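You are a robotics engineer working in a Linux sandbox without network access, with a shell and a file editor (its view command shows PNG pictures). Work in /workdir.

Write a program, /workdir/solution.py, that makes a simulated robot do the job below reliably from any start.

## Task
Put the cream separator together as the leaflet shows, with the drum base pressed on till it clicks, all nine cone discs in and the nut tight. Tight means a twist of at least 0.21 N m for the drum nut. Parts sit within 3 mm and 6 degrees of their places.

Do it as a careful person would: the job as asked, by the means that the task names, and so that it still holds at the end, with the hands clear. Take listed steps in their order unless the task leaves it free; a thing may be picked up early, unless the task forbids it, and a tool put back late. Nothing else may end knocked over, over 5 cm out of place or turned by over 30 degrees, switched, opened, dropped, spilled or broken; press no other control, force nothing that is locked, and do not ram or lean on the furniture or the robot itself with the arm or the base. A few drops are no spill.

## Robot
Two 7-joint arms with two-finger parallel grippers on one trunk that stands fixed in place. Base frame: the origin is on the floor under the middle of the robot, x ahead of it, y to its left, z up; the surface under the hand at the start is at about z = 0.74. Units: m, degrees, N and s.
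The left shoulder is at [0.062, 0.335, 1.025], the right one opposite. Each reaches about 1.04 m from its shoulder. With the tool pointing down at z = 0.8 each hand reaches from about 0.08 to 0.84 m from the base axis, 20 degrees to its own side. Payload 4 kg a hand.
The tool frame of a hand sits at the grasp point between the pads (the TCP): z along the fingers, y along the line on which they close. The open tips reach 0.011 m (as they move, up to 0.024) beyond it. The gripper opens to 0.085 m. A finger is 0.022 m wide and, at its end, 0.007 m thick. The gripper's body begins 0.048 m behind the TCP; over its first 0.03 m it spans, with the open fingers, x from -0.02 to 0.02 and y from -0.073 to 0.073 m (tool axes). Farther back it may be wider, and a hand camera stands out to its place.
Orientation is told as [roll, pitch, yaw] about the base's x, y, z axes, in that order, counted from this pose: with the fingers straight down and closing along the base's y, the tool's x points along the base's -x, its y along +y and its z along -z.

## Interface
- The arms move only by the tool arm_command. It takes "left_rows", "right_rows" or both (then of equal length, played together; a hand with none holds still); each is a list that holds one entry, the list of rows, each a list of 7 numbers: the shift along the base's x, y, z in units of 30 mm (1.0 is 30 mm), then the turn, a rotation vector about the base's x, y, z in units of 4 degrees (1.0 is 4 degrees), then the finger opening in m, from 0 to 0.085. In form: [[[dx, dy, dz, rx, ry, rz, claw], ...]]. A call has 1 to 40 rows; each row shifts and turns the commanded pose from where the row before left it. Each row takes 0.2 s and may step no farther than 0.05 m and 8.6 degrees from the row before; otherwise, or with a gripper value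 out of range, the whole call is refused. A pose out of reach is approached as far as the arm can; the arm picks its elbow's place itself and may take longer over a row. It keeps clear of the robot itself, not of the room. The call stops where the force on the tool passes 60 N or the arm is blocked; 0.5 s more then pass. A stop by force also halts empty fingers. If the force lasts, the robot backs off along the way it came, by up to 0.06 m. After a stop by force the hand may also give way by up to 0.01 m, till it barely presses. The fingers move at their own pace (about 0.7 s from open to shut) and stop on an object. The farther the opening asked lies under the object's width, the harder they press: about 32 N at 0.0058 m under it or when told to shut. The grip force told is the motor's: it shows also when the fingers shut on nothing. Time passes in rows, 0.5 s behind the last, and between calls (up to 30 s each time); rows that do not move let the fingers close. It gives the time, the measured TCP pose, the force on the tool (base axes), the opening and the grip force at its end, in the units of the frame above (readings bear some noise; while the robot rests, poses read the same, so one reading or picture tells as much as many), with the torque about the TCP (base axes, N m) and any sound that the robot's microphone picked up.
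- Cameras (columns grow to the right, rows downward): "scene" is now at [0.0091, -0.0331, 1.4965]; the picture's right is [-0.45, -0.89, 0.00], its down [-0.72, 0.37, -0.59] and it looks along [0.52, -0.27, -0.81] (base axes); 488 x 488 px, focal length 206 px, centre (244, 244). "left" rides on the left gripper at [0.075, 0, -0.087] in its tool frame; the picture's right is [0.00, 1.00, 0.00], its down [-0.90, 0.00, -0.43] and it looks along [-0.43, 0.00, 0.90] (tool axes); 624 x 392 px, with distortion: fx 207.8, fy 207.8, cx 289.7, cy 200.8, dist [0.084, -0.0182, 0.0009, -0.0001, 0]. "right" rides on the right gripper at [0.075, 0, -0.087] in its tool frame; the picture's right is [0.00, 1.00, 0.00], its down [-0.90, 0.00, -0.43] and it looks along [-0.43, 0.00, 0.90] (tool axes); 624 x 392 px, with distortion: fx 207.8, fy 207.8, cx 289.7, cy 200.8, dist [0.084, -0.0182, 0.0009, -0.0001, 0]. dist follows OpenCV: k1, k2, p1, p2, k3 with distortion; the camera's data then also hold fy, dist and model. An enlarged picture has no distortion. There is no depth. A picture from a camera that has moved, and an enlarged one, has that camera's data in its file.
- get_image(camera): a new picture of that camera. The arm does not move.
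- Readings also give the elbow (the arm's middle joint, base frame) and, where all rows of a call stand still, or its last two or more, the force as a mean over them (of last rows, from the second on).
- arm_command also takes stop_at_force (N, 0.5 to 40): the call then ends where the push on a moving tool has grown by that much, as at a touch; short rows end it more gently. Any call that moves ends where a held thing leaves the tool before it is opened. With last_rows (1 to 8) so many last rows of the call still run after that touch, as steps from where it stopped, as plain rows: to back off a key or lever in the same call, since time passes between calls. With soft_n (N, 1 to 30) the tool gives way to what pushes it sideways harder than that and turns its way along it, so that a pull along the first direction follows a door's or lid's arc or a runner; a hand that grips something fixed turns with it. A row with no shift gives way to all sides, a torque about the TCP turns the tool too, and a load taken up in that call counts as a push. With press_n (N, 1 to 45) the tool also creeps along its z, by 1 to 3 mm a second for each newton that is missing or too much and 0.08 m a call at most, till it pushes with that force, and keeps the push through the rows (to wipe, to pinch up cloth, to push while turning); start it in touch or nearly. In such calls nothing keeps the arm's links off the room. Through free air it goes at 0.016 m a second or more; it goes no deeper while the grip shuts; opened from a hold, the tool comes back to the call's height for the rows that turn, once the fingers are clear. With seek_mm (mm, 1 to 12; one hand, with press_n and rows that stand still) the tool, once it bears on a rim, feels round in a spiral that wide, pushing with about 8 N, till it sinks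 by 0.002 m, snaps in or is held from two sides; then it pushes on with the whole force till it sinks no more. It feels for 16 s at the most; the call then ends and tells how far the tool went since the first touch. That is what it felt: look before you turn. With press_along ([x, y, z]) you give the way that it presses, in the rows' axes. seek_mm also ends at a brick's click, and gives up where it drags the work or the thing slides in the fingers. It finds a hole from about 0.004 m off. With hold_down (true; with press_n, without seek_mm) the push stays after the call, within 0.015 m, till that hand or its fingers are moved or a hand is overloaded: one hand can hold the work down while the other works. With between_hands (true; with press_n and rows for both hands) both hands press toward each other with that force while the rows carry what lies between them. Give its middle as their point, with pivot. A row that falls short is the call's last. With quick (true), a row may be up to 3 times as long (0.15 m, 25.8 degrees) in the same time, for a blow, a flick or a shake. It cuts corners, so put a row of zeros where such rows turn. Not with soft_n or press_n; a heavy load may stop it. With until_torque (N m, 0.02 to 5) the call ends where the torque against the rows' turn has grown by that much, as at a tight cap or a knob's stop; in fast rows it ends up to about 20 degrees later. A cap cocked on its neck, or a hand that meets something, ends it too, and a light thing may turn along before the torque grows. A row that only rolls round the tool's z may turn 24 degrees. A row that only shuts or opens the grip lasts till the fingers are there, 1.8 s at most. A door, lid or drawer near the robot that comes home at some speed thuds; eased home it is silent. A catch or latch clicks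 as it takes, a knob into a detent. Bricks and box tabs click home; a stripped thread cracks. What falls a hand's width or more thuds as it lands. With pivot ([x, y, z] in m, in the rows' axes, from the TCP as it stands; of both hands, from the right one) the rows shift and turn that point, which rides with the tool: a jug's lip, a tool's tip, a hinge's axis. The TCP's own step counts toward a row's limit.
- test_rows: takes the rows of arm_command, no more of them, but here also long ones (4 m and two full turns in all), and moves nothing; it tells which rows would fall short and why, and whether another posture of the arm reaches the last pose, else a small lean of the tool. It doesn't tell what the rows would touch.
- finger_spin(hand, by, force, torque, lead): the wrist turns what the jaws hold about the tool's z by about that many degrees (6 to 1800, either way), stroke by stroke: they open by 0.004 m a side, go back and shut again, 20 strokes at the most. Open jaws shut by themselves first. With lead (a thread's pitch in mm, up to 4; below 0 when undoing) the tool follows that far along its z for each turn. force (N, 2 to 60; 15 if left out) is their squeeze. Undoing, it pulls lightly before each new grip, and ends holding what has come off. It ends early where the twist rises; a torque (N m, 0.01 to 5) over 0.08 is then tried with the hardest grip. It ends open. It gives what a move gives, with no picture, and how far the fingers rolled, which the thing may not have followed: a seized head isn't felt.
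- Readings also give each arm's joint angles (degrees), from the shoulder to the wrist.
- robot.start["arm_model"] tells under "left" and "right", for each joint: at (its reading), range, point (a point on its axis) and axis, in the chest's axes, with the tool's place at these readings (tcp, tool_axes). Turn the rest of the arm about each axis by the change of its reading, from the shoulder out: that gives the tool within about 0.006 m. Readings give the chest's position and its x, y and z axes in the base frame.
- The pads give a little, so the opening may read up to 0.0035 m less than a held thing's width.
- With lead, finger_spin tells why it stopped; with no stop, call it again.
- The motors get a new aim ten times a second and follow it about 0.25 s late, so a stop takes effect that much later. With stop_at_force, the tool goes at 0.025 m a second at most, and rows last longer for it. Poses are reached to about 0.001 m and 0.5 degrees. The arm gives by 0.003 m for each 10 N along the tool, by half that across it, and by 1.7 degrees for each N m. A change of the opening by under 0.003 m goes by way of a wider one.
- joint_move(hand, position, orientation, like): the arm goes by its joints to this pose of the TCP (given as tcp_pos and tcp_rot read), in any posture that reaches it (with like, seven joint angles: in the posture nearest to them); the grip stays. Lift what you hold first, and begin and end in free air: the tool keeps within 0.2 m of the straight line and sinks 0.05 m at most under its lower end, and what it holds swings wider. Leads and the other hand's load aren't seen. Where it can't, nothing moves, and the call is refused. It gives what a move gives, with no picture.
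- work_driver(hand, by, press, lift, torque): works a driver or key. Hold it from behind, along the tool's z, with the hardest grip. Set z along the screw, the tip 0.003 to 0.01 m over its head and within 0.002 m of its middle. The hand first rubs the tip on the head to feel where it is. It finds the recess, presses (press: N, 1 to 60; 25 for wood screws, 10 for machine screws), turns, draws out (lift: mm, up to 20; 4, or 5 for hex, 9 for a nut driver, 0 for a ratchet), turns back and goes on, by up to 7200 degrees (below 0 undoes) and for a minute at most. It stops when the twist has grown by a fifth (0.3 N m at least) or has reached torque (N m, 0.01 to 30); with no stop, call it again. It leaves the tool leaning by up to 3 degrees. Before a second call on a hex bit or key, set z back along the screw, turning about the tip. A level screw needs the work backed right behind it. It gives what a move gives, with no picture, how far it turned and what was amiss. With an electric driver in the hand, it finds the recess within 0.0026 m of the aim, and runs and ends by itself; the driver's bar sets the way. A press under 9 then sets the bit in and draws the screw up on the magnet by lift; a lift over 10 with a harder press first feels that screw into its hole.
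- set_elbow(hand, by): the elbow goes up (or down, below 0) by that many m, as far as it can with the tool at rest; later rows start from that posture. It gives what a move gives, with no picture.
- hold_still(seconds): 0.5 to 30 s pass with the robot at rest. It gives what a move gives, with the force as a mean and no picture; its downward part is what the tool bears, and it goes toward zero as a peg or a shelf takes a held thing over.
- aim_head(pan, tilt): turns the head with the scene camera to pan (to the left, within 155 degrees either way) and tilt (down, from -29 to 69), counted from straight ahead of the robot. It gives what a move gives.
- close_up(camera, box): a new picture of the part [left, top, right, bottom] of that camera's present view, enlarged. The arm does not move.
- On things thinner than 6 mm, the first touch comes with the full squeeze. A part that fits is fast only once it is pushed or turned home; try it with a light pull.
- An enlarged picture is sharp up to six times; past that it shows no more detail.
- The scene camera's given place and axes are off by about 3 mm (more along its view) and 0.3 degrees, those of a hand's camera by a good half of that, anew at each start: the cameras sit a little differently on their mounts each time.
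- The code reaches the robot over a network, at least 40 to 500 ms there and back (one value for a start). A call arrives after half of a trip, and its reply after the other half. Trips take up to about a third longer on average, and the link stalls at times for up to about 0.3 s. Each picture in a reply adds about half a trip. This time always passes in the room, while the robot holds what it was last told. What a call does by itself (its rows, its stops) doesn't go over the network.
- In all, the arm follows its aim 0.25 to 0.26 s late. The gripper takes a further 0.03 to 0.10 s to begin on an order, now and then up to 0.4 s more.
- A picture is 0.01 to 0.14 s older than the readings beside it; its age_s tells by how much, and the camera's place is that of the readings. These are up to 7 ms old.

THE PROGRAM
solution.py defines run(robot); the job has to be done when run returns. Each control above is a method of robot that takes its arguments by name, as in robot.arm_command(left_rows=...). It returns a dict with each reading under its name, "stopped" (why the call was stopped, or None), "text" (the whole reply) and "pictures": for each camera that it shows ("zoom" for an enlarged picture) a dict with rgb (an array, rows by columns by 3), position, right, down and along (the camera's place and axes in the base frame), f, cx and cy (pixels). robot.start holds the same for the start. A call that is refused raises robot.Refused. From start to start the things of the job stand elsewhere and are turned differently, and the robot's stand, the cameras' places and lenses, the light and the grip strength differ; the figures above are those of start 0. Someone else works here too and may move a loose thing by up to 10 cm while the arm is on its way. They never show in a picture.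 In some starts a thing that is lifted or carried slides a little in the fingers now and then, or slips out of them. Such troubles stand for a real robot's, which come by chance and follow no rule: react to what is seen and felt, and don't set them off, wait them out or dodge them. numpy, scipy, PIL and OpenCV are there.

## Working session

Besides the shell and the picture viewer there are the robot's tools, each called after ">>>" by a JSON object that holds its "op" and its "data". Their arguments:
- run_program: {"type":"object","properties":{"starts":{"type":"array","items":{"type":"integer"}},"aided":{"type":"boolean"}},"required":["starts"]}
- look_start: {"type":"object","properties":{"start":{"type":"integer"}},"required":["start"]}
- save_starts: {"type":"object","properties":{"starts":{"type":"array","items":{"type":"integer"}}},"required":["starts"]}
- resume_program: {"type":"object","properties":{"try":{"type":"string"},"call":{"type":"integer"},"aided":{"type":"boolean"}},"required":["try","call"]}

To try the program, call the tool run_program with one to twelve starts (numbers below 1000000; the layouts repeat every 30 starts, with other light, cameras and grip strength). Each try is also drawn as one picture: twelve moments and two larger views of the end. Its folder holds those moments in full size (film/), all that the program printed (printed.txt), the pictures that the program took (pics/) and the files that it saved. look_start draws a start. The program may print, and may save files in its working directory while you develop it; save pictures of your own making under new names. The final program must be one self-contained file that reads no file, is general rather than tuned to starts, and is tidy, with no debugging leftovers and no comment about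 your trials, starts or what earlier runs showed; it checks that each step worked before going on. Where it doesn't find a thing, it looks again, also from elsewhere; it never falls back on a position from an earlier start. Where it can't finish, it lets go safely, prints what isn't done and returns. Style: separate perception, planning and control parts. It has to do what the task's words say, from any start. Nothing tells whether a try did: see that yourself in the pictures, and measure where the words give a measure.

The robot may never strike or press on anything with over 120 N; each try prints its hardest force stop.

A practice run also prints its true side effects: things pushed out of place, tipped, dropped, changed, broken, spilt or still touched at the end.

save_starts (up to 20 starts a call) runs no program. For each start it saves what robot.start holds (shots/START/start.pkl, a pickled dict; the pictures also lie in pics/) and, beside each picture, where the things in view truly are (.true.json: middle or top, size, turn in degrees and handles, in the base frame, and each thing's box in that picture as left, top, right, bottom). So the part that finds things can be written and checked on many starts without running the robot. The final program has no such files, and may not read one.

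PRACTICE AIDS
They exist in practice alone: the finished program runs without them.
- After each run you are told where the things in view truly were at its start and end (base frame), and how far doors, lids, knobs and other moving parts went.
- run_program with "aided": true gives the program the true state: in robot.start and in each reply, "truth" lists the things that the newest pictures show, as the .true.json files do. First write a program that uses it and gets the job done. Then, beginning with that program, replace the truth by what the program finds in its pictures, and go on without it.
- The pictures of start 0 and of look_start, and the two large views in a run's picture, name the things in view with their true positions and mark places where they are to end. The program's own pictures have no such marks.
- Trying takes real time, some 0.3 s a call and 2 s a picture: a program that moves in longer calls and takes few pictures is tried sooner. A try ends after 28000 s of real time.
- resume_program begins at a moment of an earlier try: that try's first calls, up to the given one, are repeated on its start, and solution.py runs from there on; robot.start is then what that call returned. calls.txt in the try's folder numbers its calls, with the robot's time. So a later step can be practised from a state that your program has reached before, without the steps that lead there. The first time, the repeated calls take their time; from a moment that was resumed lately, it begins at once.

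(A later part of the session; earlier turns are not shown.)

>>> {"op": "run_program", "data": {"starts": [150,151,153,155,158,160,161,162,164,166,168,169]}}

```text
start 150: the program ran to its end; ended at 597 s after 219 calls; force stops 0; side effects: none; picture: runs/028_start150/film.png
truly, at the start (base frame, m): separator base middle [0.487, -0.28, 0.794], turned -85.0 degrees; sealing ring middle [0.364, 0.125, 0.759], turned -90.0 degrees; cone disc middle [0.449, 0.125, 0.771], turned -90.0 degrees; cone disc middle [0.449, 0.037, 0.771], turned -90.0 degrees; cone disc middle [0.449, -0.051, 0.771], turned -90.0 degrees; cone disc middle [0.535, 0.125, 0.771], turned -90.0 degrees; cone disc middle [0.535, 0.037, 0.771], turned -90.0 degrees; cone disc middle [0.535, -0.051, 0.771], turned -90.0 degrees; cone disc middle [0.62, 0.125, 0.771], turned -90.0 degrees; cone disc middle [0.62, 0.037, 0.771], turned -90.0 degrees; cone disc middle [0.62, -0.051, 0.771], turned -90.0 degrees; top disc middle [0.62, -0.139, 0.779], turned -90.0 degrees; drum hood middle [0.332, -0.049, 0.785], turned 63.0 degrees; milk spout middle [0.397, -0.47, 0.764], turned -5.0 degrees; cream spout middle [0.381, -0.66, 0.764], turned -5.0 degrees; float chamber middle [0.668, -0.692, 0.765], turned 74.0 degrees
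truly, at the end (base frame, m): separator base middle [0.487, -0.28, 0.794], turned -85.0 degrees; sealing ring middle [0.364, 0.125, 0.759], turned -90.0 degrees; cone disc middle [0.449, 0.125, 0.771], turned -90.0 degrees; cone disc middle [0.449, 0.037, 0.771], turned -90.0 degrees; cone disc middle [0.449, -0.051, 0.771], turned -90.0 degrees; cone disc middle [0.535, 0.125, 0.771], turned -90.0 degrees; cone disc middle [0.535, 0.037, 0.771], turned -90.0 degrees; cone disc middle [0.535, -0.051, 0.771], turned -90.0 degrees; cone disc middle [0.62, 0.125, 0.771], turned -90.0 degrees; cone disc middle [0.62, 0.037, 0.771], turned -90.0 degrees; cone disc middle [0.62, -0.051, 0.771], turned -90.0 degrees; top disc middle [0.62, -0.139, 0.779], turned -90.0 degrees; drum hood middle [0.332, -0.049, 0.785], turned 63.0 degrees; milk spout middle [0.472, -0.262, 0.859], turned -137.0 degrees; cream spout middle [0.474, -0.299, 0.885], turned -35.0 degrees; float chamber middle [0.489, -0.279, 0.913], turned 78.0 degrees
Setback: the milk spout does not go in.
Setback: the fingers missed the bowl.
Setback: the plug is not where it was.
Setback: the plug left the fingers.

start 151: the program ran to its end; ended at 575 s after 191 calls; force stops 0; side effects: none; picture: runs/028_start151/film.png
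truly, at the start (base frame, m): separator base middle [0.513, -0.141, 0.794], turned -92.0 degrees; sealing ring middle [0.372, 0.298, 0.759], turned -88.0 degrees; cone disc middle [0.457, 0.301, 0.771], turned -88.0 degrees; cone disc middle [0.46, 0.213, 0.771], turned -88.0 degrees; cone disc middle [0.463, 0.125, 0.771], turned -88.0 degrees; cone disc middle [0.542, 0.304, 0.771], turned -88.0 degrees; cone disc middle [0.545, 0.216, 0.771], turned -88.0 degrees; cone disc middle [0.548, 0.128, 0.771], turned -88.0 degrees; cone disc middle [0.627, 0.307, 0.771], turned -88.0 degrees; cone disc middle [0.63, 0.219, 0.771], turned -88.0 degrees; cone disc middle [0.634, 0.131, 0.771], turned -88.0 degrees; top disc middle [0.637, 0.043, 0.779], turned -88.0 degrees; drum hood middle [0.356, 0.031, 0.785], turned 146.0 degrees; milk spout middle [0.378, -0.322, 0.764], turned 68.0 degrees; cream spout middle [0.349, -0.557, 0.765], turned -143.0 degrees; float chamber middle [0.619, -0.593, 0.764], turned 36.0 degrees
truly, at the end (base frame, m): separator base middle [0.513, -0.141, 0.794], turned -92.0 degrees; sealing ring middle [0.372, 0.298, 0.759], turned -88.0 degrees; cone disc middle [0.457, 0.301, 0.771], turned -88.0 degrees; cone disc middle [0.46, 0.213, 0.771], turned -88.0 degrees; cone disc middle [0.463, 0.125, 0.771], turned -88.0 degrees; cone disc middle [0.542, 0.304, 0.771], turned -88.0 degrees; cone disc middle [0.545, 0.216, 0.771], turned -88.0 degrees; cone disc middle [0.548, 0.128, 0.771], turned -88.0 degrees; cone disc middle [0.627, 0.307, 0.771], turned -88.0 degrees; cone disc middle [0.63, 0.219, 0.771], turned -88.0 degrees; cone disc middle [0.634, 0.131, 0.771], turned -88.0 degrees; top disc middle [0.637, 0.043, 0.779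], turned -88.0 degrees; drum hood middle [0.356, 0.031, 0.785], turned 146.0 degrees; milk spout middle [0.501, -0.121, 0.859], turned -145.0 degrees; cream spout middle [0.499, -0.157, 0.885], turned -43.0 degrees; float chamber middle [0.515, -0.14, 0.913], turned 33.0 degrees
Setback: the fingers missed the bowl.
Setback: the plug left the fingers.

start 153: the program ran to its end; ended at 682 s after 211 calls; force stops 0; side effects: none; picture: runs/028_start153/film.png
truly, at the start (base frame, m): separator base middle [0.608, -0.281, 0.794], turned -90.0 degrees; sealing ring middle [0.462, 0.133, 0.759], turned -89.0 degrees; cone disc middle [0.548, 0.134, 0.771], turned -89.0 degrees; cone disc middle [0.549, 0.046, 0.771], turned -89.0 degrees; cone disc middle [0.55, -0.042, 0.771], turned -89.0 degrees; cone disc middle [0.633, 0.135, 0.771], turned -89.0 degrees; cone disc middle [0.634, 0.047, 0.771], turned -89.0 degrees; cone disc middle [0.635, -0.041, 0.771], turned -89.0 degrees; cone disc middle [0.718, 0.136, 0.771], turned -89.0 degrees; cone disc middle [0.719, 0.048, 0.771], turned -89.0 degrees; cone disc middle [0.72, -0.04, 0.771], turned -89.0 degrees; top disc middle [0.722, -0.128, 0.779], turned -89.0 degrees; drum hood middle [0.456, -0.077, 0.785], turned -69.0 degrees; milk spout middle [0.491, -0.474, 0.764], turned -10.0 degrees; cream spout middle [0.538, -0.803, 0.76], turned 84.0 degrees; float chamber middle [0.729, -0.689, 0.766], turned -40.0 degrees
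truly, at the end (base frame, m): separator base middle [0.608, -0.281, 0.794], turned -90.0 degrees; sealing ring middle [0.462, 0.133, 0.759], turned -89.0 degrees; cone disc middle [0.548, 0.134, 0.771], turned -89.0 degrees; cone disc middle [0.549, 0.046, 0.771], turned -89.0 degrees; cone disc middle [0.55, -0.042, 0.771], turned -89.0 degrees; cone disc middle [0.633, 0.135, 0.771], turned -89.0 degrees; cone disc middle [0.634, 0.047, 0.771], turned -89.0 degrees; cone disc middle [0.635, -0.041, 0.771], turned -89.0 degrees; cone disc middle [0.718, 0.136, 0.771], turned -89.0 degrees; cone disc middle [0.719, 0.048, 0.771], turned -89.0 degrees; cone disc middle [0.72, -0.04, 0.771], turned -89.0 degrees; top disc middle [0.722, -0.128, 0.779], turned -89.0 degrees; drum hood middle [0.456, -0.077, 0.785], turned -69.0 degrees; milk spout middle [0.593, -0.262, 0.859], turned -140.0 degrees; cream spout middle [0.593, -0.298, 0.885], turned -40.0 degrees; float chamber middle [0.608, -0.278, 0.913], turned -41.0 degrees
Setback: the bowl left the fingers.
Setback: the bowl left the fingers.
Setback: the plug left the fingers.
Setback: the right arm did not get there: out of reach.
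Setback: the fingers did not feel the plug.
Setback: the right arm did not get there: out of reach.
Setback: no grip would take the plug.
Setback: the right arm did not get there: out of reach.
Setback: no grip would take the plug.
GAVE UP plug Setback('no grip would take the plug')
FAILED Setback('no grip would take the plug')

start 155: the program ran to its end; ended at 583 s after 222 calls; force stops 0; side effects: none; picture: runs/028_start155/film.png
truly, at the start (base frame, m): separator base middle [0.52, -0.232, 0.794], turned -91.0 degrees; sealing ring middle [0.389, 0.199, 0.759], turned -90.0 degrees; cone disc middle [0.474, 0.199, 0.771], turned -90.0 degrees; cone disc middle [0.474, 0.111, 0.771], turned -90.0 degrees; cone disc middle [0.474, 0.023, 0.771], turned -90.0 degrees; cone disc middle [0.559, 0.199, 0.771], turned -90.0 degrees; cone disc middle [0.559, 0.111, 0.771], turned -90.0 degrees; cone disc middle [0.56, 0.023, 0.771], turned -90.0 degrees; cone disc middle [0.644, 0.2, 0.771], turned -90.0 degrees; cone disc middle [0.645, 0.112, 0.771], turned -90.0 degrees; cone disc middle [0.645, 0.024, 0.771], turned -90.0 degrees; top disc middle [0.645, -0.064, 0.779], turned -90.0 degrees; drum hood middle [0.352, 0.046, 0.785], turned -157.0 degrees; milk spout middle [0.396, -0.433, 0.764], turned -162.0 degrees; cream spout middle [0.49, -0.758, 0.756], turned -93.0 degrees; float chamber middle [0.434, -0.605, 0.766], turned -14.0 degrees
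truly, at the end (base frame, m): separator base middle [0.52, -0.232, 0.794], turned -91.0 degrees; sealing ring middle [0.389, 0.199, 0.759], turned -90.0 degrees; cone disc middle [0.474, 0.199, 0.771], turned -90.0 degrees; cone disc middle [0.474, 0.111, 0.771], turned -90.0 degrees; cone disc middle [0.474, 0.023, 0.771], turned -90.0 degrees; cone disc middle [0.559, 0.199, 0.771], turned -90.0 degrees; cone disc middle [0.559, 0.111, 0.771], turned -90.0 degrees; cone disc middle [0.56, 0.023, 0.771], turned -90.0 degrees; cone disc middle [0.644, 0.2, 0.771], turned -90.0 degrees; cone disc middle [0.645, 0.112, 0.771], turned -90.0 degrees; cone disc middle [0.645, 0.024, 0.771], turned -90.0 degrees; top disc middle [0.645, -0.064, 0.779], turned -90.0 degrees; drum hood middle [0.352, 0.046, 0.785], turned -157.0 degrees; milk spout middle [0.506, -0.213, 0.859], turned -142.0 degrees; cream spout middle [0.504, -0.249, 0.885], turned -42.0 degrees; float chamber middle [0.52, -0.231, 0.913], turned -16.0 degrees
Setback: the hand met something near the milk spout.
Setback: the milk spout is not where it was.
Setback: the plug left the fingers.
Setback: the plug does not sit right.

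start 158: the program ran to its end; ended at 586 s after 192 calls; force stops 0; side effects: none; picture: runs/028_start158/film.png
truly, at the start (base frame, m): separator base middle [0.582, -0.231, 0.794], turned -88.0 degrees; sealing ring middle [0.413, 0.191, 0.759], turned -90.0 degrees; cone disc middle [0.498, 0.192, 0.771], turned -90.0 degrees; cone disc middle [0.498, 0.104, 0.771], turned -90.0 degrees; cone disc middle [0.498, 0.016, 0.771], turned -90.0 degrees; cone disc middle [0.583, 0.192, 0.771], turned -90.0 degrees; cone disc middle [0.583, 0.104, 0.771], turned -90.0 degrees; cone disc middle [0.584, 0.016, 0.771], turned -90.0 degrees; cone disc middle [0.668, 0.192, 0.771], turned -90.0 degrees; cone disc middle [0.669, 0.104, 0.771], turned -90.0 degrees; cone disc middle [0.669, 0.016, 0.771], turned -90.0 degrees; top disc middle [0.669, -0.072, 0.779], turned -90.0 degrees; drum hood middle [0.405, 0.067, 0.785], turned 71.0 degrees; milk spout middle [0.446, -0.414, 0.764], turned 66.0 degrees; cream spout middle [0.52, -0.632, 0.764], turned 91.0 degrees; float chamber middle [0.684, -0.593, 0.766], turned 17.0 degrees
truly, at the end (base frame, m): separator base middle [0.582, -0.231, 0.794], turned -88.0 degrees; sealing ring middle [0.413, 0.191, 0.759], turned -90.0 degrees; cone disc middle [0.498, 0.192, 0.771], turned -90.0 degrees; cone disc middle [0.498, 0.104, 0.771], turned -90.0 degrees; cone disc middle [0.498, 0.016, 0.771], turned -90.0 degrees; cone disc middle [0.583, 0.192, 0.771], turned -90.0 degrees; cone disc middle [0.583, 0.104, 0.771], turned -90.0 degrees; cone disc middle [0.584, 0.016, 0.771], turned -90.0 degrees; cone disc middle [0.668, 0.192, 0.771], turned -90.0 degrees; cone disc middle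 [0.669, 0.104, 0.771], turned -90.0 degrees; cone disc middle [0.669, 0.016, 0.771], turned -90.0 degrees; top disc middle [0.669, -0.072, 0.779], turned -90.0 degrees; drum hood middle [0.405, 0.067, 0.785], turned 71.0 degrees; milk spout middle [0.568, -0.213, 0.859], turned -139.0 degrees; cream spout middle [0.57, -0.249, 0.885], turned -38.0 degrees; float chamber middle [0.584, -0.23, 0.913], turned 19.0 degrees
Setback: the plug left the fingers.

start 160: the program ran to its end; ended at 665 s after 216 calls; force stops 0; side effects: none; picture: runs/028_start160/film.png
truly, at the start (base frame, m): separator base middle [0.564, -0.125, 0.794], turned -93.0 degrees; sealing ring middle [0.414, 0.275, 0.759], turned -90.0 degrees; cone disc middle [0.499, 0.275, 0.771], turned -90.0 degrees; cone disc middle [0.499, 0.187, 0.771], turned -90.0 degrees; cone disc middle [0.499, 0.099, 0.771], turned -90.0 degrees; cone disc middle [0.584, 0.275, 0.771], turned -90.0 degrees; cone disc middle [0.585, 0.187, 0.771], turned -90.0 degrees; cone disc middle [0.585, 0.099, 0.771], turned -90.0 degrees; cone disc middle [0.67, 0.275, 0.771], turned -90.0 degrees; cone disc middle [0.67, 0.187, 0.771], turned -90.0 degrees; cone disc middle [0.67, 0.099, 0.771], turned -90.0 degrees; top disc middle [0.67, 0.011, 0.779], turned -90.0 degrees; drum hood middle [0.414, 0.181, 0.785], turned 0.0 degrees; milk spout middle [0.385, -0.205, 0.762], turned 3.0 degrees; cream spout middle [0.405, -0.507, 0.764], turned 126.0 degrees; float chamber middle [0.686, -0.508, 0.766], turned 106.0 degrees
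truly, at the end (base frame, m): separator base middle [0.564, -0.125, 0.794], turned -93.0 degrees; sealing ring middle [0.414, 0.275, 0.759], turned -90.0 degrees; cone disc middle [0.499, 0.275, 0.771], turned -90.0 degrees; cone disc middle [0.499, 0.187, 0.771], turned -90.0 degrees; cone disc middle [0.499, 0.099, 0.771], turned -90.0 degrees; cone disc middle [0.584, 0.275, 0.771], turned -90.0 degrees; cone disc middle [0.585, 0.187, 0.771], turned -90.0 degrees; cone disc middle [0.585, 0.099, 0.771], turned -90.0 degrees; cone disc middle [0.67, 0.275, 0.771], turned -90.0 degrees; cone disc middle [0.67, 0.187, 0.771], turned -90.0 degrees; cone disc middle [0.67, 0.099, 0.771], turned -90.0 degrees; top disc middle [0.67, 0.011, 0.779], turned -90.0 degrees; drum hood middle [0.414, 0.181, 0.785], turned 0.0 degrees; milk spout middle [0.551, -0.107, 0.859], turned -144.0 degrees; cream spout middle [0.549, -0.144, 0.885], turned -40.0 degrees; float chamber middle [0.563, -0.126, 0.913], turned 103.0 degrees
Setback: the fingers missed the plug.
Setback: the plug is not where it was.
Setback: the plug left the fingers.

start 161: the program ran to its end; ended at 451 s after 159 calls; force stops 0; side effects: none; picture: runs/028_start161/film.png
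truly, at the start (base frame, m): separator base middle [0.569, -0.285, 0.794], turned -97.0 degrees; sealing ring middle [0.431, 0.126, 0.759], turned -92.0 degrees; cone disc middle [0.516, 0.124, 0.771], turned -92.0 degrees; cone disc middle [0.513, 0.036, 0.771], turned -92.0 degrees; cone disc middle [0.511, -0.052, 0.771], turned -92.0 degrees; cone disc middle [0.602, 0.121, 0.771], turned -92.0 degrees; cone disc middle [0.599, 0.033, 0.771], turned -92.0 degrees; cone disc middle [0.596, -0.055, 0.771], turned -92.0 degrees; cone disc middle [0.687, 0.118, 0.771], turned -92.0 degrees; cone disc middle [0.684, 0.03, 0.771], turned -92.0 degrees; cone disc middle [0.681, -0.058, 0.771], turned -92.0 degrees; top disc middle [0.678, -0.146, 0.779], turned -92.0 degrees; drum hood middle [0.546, -0.142, 0.785], turned -161.0 degrees; milk spout middle [0.432, -0.459, 0.764], turned 0.0 degrees; cream spout middle [0.458, -0.691, 0.764], turned -12.0 degrees; float chamber middle [0.707, -0.632, 0.766], turned 21.0 degrees
truly, at the end (base frame, m): separator base middle [0.569, -0.285, 0.794], turned -97.0 degrees; sealing ring middle [0.431, 0.126, 0.759], turned -92.0 degrees; cone disc middle [0.516, 0.124, 0.771], turned -92.0 degrees; cone disc middle [0.513, 0.036, 0.771], turned -92.0 degrees; cone disc middle [0.511, -0.052, 0.771], turned -92.0 degrees; cone disc middle [0.602, 0.121, 0.771], turned -92.0 degrees; cone disc middle [0.599, 0.033, 0.771], turned -92.0 degrees; cone disc middle [0.596, -0.055, 0.771], turned -92.0 degrees; cone disc middle [0.687, 0.118, 0.771], turned -92.0 degrees; cone disc middle [0.684, 0.03, 0.771], turned -92.0 degrees; cone disc middle [0.681, -0.058, 0.771], turned -92.0 degrees; top disc middle [0.678, -0.146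, 0.779], turned -92.0 degrees; drum hood middle [0.546, -0.142, 0.785], turned -161.0 degrees; milk spout middle [0.556, -0.265, 0.859], turned -146.0 degrees; cream spout middle [0.552, -0.301, 0.885], turned -47.0 degrees; float chamber middle [0.57, -0.285, 0.913], turned 14.0 degrees
Setback: the plug does not sit right.

start 162: the program ran to its end; ended at 460 s after 140 calls; force stops 0; side effects: none; picture: runs/028_start162/film.png
truly, at the start (base frame, m): separator base middle [0.414, -0.177, 0.794], turned 6.0 degrees; sealing ring middle [0.364, 0.225, 0.759], turned -90.0 degrees; cone disc middle [0.449, 0.225, 0.771], turned -90.0 degrees; cone disc middle [0.449, 0.137, 0.771], turned -90.0 degrees; cone disc middle [0.449, 0.049, 0.771], turned -90.0 degrees; cone disc middle [0.535, 0.225, 0.771], turned -90.0 degrees; cone disc middle [0.535, 0.137, 0.771], turned -90.0 degrees; cone disc middle [0.535, 0.049, 0.771], turned -90.0 degrees; cone disc middle [0.62, 0.225, 0.771], turned -90.0 degrees; cone disc middle [0.62, 0.137, 0.771], turned -90.0 degrees; cone disc middle [0.62, 0.049, 0.771], turned -90.0 degrees; top disc middle [0.62, -0.039, 0.779], turned -90.0 degrees; drum hood middle [0.344, 0.076, 0.785], turned 140.0 degrees; milk spout middle [0.381, -0.39, 0.764], turned -3.0 degrees; cream spout middle [0.352, -0.597, 0.764], turned 72.0 degrees; float chamber middle [0.655, -0.63, 0.765], turned -122.0 degrees
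truly, at the end (base frame, m): separator base middle [0.414, -0.177, 0.794], turned 6.0 degrees; sealing ring middle [0.364, 0.225, 0.759], turned -90.0 degrees; cone disc middle [0.449, 0.225, 0.771], turned -90.0 degrees; cone disc middle [0.449, 0.137, 0.771], turned -90.0 degrees; cone disc middle [0.449, 0.049, 0.771], turned -90.0 degrees; cone disc middle [0.535, 0.225, 0.771], turned -90.0 degrees; cone disc middle [0.535, 0.137, 0.771], turned -90.0 degrees; cone disc middle [0.535, 0.049, 0.771], turned -90.0 degrees; cone disc middle [0.62, 0.225, 0.771], turned -90.0 degrees; cone disc middle [0.62, 0.137, 0.771], turned -90.0 degrees; cone disc middle [0.62, 0.049, 0.771], turned -90.0 degrees; top disc middle [0.62, -0.039, 0.779], turned -90.0 degrees; drum hood middle [0.344, 0.076, 0.785], turned 140.0 degrees; milk spout middle [0.399, -0.194, 0.859], turned -43.0 degrees; cream spout middle [0.434, -0.189, 0.885], turned 56.0 degrees; float chamber middle [0.414, -0.176, 0.913], turned -115.0 degrees

start 164: the program ran to its end; ended at 560 s after 191 calls; force stops 0; side effects: none; picture: runs/028_start164/film.png
truly, at the start (base frame, m): separator base middle [0.458, -0.28, 0.794], turned -92.0 degrees; sealing ring middle [0.314, 0.125, 0.759], turned -90.0 degrees; cone disc middle [0.399, 0.125, 0.771], turned -90.0 degrees; cone disc middle [0.399, 0.037, 0.771], turned -90.0 degrees; cone disc middle [0.399, -0.051, 0.771], turned -90.0 degrees; cone disc middle [0.485, 0.125, 0.771], turned -90.0 degrees; cone disc middle [0.485, 0.037, 0.771], turned -90.0 degrees; cone disc middle [0.485, -0.051, 0.771], turned -90.0 degrees; cone disc middle [0.57, 0.125, 0.771], turned -90.0 degrees; cone disc middle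 [0.57, 0.037, 0.771], turned -90.0 degrees; cone disc middle [0.57, -0.051, 0.771], turned -90.0 degrees; top disc middle [0.57, -0.139, 0.779], turned -90.0 degrees; drum hood middle [0.313, -0.336, 0.777], turned -110.0 degrees; milk spout middle [0.339, -0.496, 0.764], turned 129.0 degrees; cream spout middle [0.488, -0.842, 0.756], turned 1.0 degrees; float chamber middle [0.661, -0.651, 0.763], turned -43.0 degrees
truly, at the end (base frame, m): separator base middle [0.458, -0.28, 0.794], turned -92.0 degrees; sealing ring middle [0.314, 0.125, 0.759], turned -90.0 degrees; cone disc middle [0.399, 0.125, 0.771], turned -90.0 degrees; cone disc middle [0.399, 0.037, 0.771], turned -90.0 degrees; cone disc middle [0.399, -0.051, 0.771], turned -90.0 degrees; cone disc middle [0.485, 0.125, 0.771], turned -90.0 degrees; cone disc middle [0.485, 0.037, 0.771], turned -90.0 degrees; cone disc middle [0.485, -0.051, 0.771], turned -90.0 degrees; cone disc middle [0.57, 0.125, 0.771], turned -90.0 degrees; cone disc middle [0.57, 0.037, 0.771], turned -90.0 degrees; cone disc middle [0.57, -0.051, 0.771], turned -90.0 degrees; top disc middle [0.57, -0.139, 0.779], turned -90.0 degrees; drum hood middle [0.313, -0.336, 0.777], turned -110.0 degrees; milk spout middle [0.445, -0.261, 0.859], turned -142.0 degrees; cream spout middle [0.443, -0.298, 0.885], turned -41.0 degrees; float chamber middle [0.458, -0.281, 0.913], turned -45.0 degrees
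Setback: the plug left the fingers.

start 166: the program ran to its end; ended at 890 s after 277 calls; force stops 0; side effects: none; picture: runs/028_start166/film.png
truly, at the start (base frame, m): separator base middle [0.552, -0.182, 0.794], turned -90.0 degrees; sealing ring middle [0.402, 0.215, 0.759], turned -85.0 degrees; cone disc middle [0.487, 0.222, 0.771], turned -85.0 degrees; cone disc middle [0.494, 0.134, 0.771], turned -85.0 degrees; cone disc middle [0.501, 0.047, 0.771], turned -85.0 degrees; cone disc middle [0.572, 0.229, 0.771], turned -85.0 degrees; cone disc middle [0.579, 0.141, 0.771], turned -85.0 degrees; cone disc middle [0.586, 0.053, 0.771], turned -85.0 degrees; cone disc middle [0.657, 0.236, 0.771], turned -85.0 degrees; cone disc middle [0.664, 0.148, 0.771], turned -85.0 degrees; cone disc middle [0.671, 0.06, 0.771], turned -85.0 degrees; top disc middle [0.678, -0.027, 0.779], turned -85.0 degrees; drum hood middle [0.396, -0.206, 0.777], turned -158.0 degrees; milk spout middle [0.402, -0.356, 0.764], turned -178.0 degrees; cream spout middle [0.42, -0.59, 0.764], turned 14.0 degrees; float chamber middle [0.728, -0.508, 0.764], turned 171.0 degrees
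truly, at the end (base frame, m): separator base middle [0.552, -0.182, 0.794], turned -90.0 degrees; sealing ring middle [0.402, 0.215, 0.759], turned -85.0 degrees; cone disc middle [0.487, 0.222, 0.771], turned -85.0 degrees; cone disc middle [0.494, 0.134, 0.771], turned -85.0 degrees; cone disc middle [0.501, 0.047, 0.771], turned -85.0 degrees; cone disc middle [0.572, 0.229, 0.771], turned -85.0 degrees; cone disc middle [0.579, 0.141, 0.771], turned -85.0 degrees; cone disc middle [0.586, 0.053, 0.771], turned -85.0 degrees; cone disc middle [0.657, 0.236, 0.771], turned -85.0 degrees; cone disc middle [0.664, 0.148, 0.771], turned -85.0 degrees; cone disc middle [0.671, 0.06, 0.771], turned -85.0 degrees; top disc middle [0.678, -0.027, 0.779], turned -85.0 degrees; drum hood middle [0.396, -0.206, 0.777], turned -158.0 degrees; milk spout middle [0.537, -0.163, 0.859], turned -139.0 degrees; cream spout middle [0.537, -0.199, 0.885], turned -40.0 degrees; float chamber middle [0.553, -0.18, 0.913], turned 172.0 degrees
Setback: the plug left the fingers.
Setback: the plug is not to be seen.
Setback: the fingers missed the plug.
Setback: the fingers missed the plug.
Setback: the fingers missed the plug.

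start 168: the program ran to its end; ended at 864 s after 273 calls; force stops 0; side effects: none; picture: runs/028_start168/film.png
truly, at the start (base frame, m): separator base middle [0.497, -0.275, 0.794], turned -87.0 degrees; sealing ring middle [0.292, 0.146, 0.759], turned -89.0 degrees; cone disc middle [0.377, 0.147, 0.771], turned -89.0 degrees; cone disc middle [0.378, 0.059, 0.771], turned -89.0 degrees; cone disc middle [0.379, -0.029, 0.771], turned -89.0 degrees; cone disc middle [0.462, 0.149, 0.771], turned -89.0 degrees; cone disc middle [0.463, 0.061, 0.771], turned -89.0 degrees; cone disc middle [0.465, -0.027, 0.771], turned -89.0 degrees; cone disc middle [0.547, 0.15, 0.771], turned -89.0 degrees; cone disc middle [0.549, 0.062, 0.771], turned -89.0 degrees; cone disc middle [0.55, -0.026, 0.771], turned -89.0 degrees; top disc middle [0.551, -0.114, 0.779], turned -89.0 degrees; drum hood middle [0.294, -0.03, 0.785], turned -89.0 degrees; milk spout middle [0.332, -0.48, 0.764], turned 0.0 degrees; cream spout middle [0.323, -0.708, 0.764], turned -44.0 degrees; float chamber middle [0.647, -0.636, 0.763], turned 135.0 degrees
truly, at the end (base frame, m): separator base middle [0.497, -0.275, 0.794], turned -87.0 degrees; sealing ring middle [0.292, 0.146, 0.759], turned -89.0 degrees; cone disc middle [0.377, 0.147, 0.771], turned -89.0 degrees; cone disc middle [0.378, 0.059, 0.771], turned -89.0 degrees; cone disc middle [0.379, -0.029, 0.771], turned -89.0 degrees; cone disc middle [0.462, 0.149, 0.771], turned -89.0 degrees; cone disc middle [0.463, 0.061, 0.771], turned -89.0 degrees; cone disc middle [0.465, -0.027, 0.771], turned -89.0 degrees; cone disc middle [0.547, 0.15, 0.771], turned -89.0 degrees; cone disc middle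 [0.549, 0.062, 0.771], turned -89.0 degrees; cone disc middle [0.55, -0.026, 0.771], turned -89.0 degrees; top disc middle [0.551, -0.114, 0.779], turned -89.0 degrees; drum hood middle [0.294, -0.03, 0.785], turned -89.0 degrees; milk spout middle [0.48, -0.258, 0.859], turned -134.0 degrees; cream spout middle [0.483, -0.294, 0.885], turned -37.0 degrees; float chamber middle [0.498, -0.275, 0.913], turned 139.0 degrees
Setback: the plug left the fingers.
Setback: the plug left the fingers.
Setback: the plug left the fingers.
Setback: the plug left the fingers.
Setback: no grip would take the plug.
Setback: no grip would take the plug.
Setback: no grip would take the plug.
GAVE UP plug Setback('no grip would take the plug')
FAILED Setback('no grip would take the plug')

start 169: the program ran to its end; ended at 342 s after 133 calls; force stops 0; side effects: none; picture: runs/028_start169/film.png
truly, at the start (base frame, m): separator base middle [0.502, -0.132, 0.794], turned -90.0 degrees; sealing ring middle [0.352, 0.324, 0.759], turned -90.0 degrees; cone disc middle [0.437, 0.324, 0.771], turned -90.0 degrees; cone disc middle [0.437, 0.236, 0.771], turned -90.0 degrees; cone disc middle [0.436, 0.148, 0.771], turned -90.0 degrees; cone disc middle [0.522, 0.324, 0.771], turned -90.0 degrees; cone disc middle [0.522, 0.236, 0.771], turned -90.0 degrees; cone disc middle [0.522, 0.148, 0.771], turned -90.0 degrees; cone disc middle [0.608, 0.323, 0.771], turned -90.0 degrees; cone disc middle [0.607, 0.235, 0.771], turned -90.0 degrees; cone disc middle [0.607, 0.147, 0.771], turned -90.0 degrees; top disc middle [0.607, 0.059, 0.779], turned -90.0 degrees; drum hood middle [0.339, 0.207, 0.785], turned 129.0 degrees; milk spout middle [0.365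, -0.323, 0.764], turned -115.0 degrees; cream spout middle [0.451, -0.522, 0.764], turned -45.0 degrees; float chamber middle [0.645, -0.524, 0.766], turned -153.0 degrees
truly, at the end (base frame, m): separator base middle [0.502, -0.132, 0.794], turned -90.0 degrees; sealing ring middle [0.352, 0.324, 0.759], turned -90.0 degrees; cone disc middle [0.437, 0.324, 0.771], turned -90.0 degrees; cone disc middle [0.437, 0.236, 0.771], turned -90.0 degrees; cone disc middle [0.436, 0.148, 0.771], turned -90.0 degrees; cone disc middle [0.522, 0.324, 0.771], turned -90.0 degrees; cone disc middle [0.522, 0.236, 0.771], turned -90.0 degrees; cone disc middle [0.522, 0.148, 0.771], turned -90.0 degrees; cone disc middle [0.608, 0.323, 0.771], turned -90.0 degrees; cone disc middle [0.607, 0.235, 0.771], turned -90.0 degrees; cone disc middle [0.607, 0.147, 0.771], turned -90.0 degrees; top disc middle [0.607, 0.059, 0.779], turned -90.0 degrees; drum hood middle [0.339, 0.207, 0.785], turned 129.0 degrees; milk spout middle [0.489, -0.113, 0.859], turned -141.0 degrees; cream spout middle [0.488, -0.149, 0.885], turned -41.0 degrees; float chamber middle [0.503, -0.132, 0.913], turned -153.0 degrees
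```

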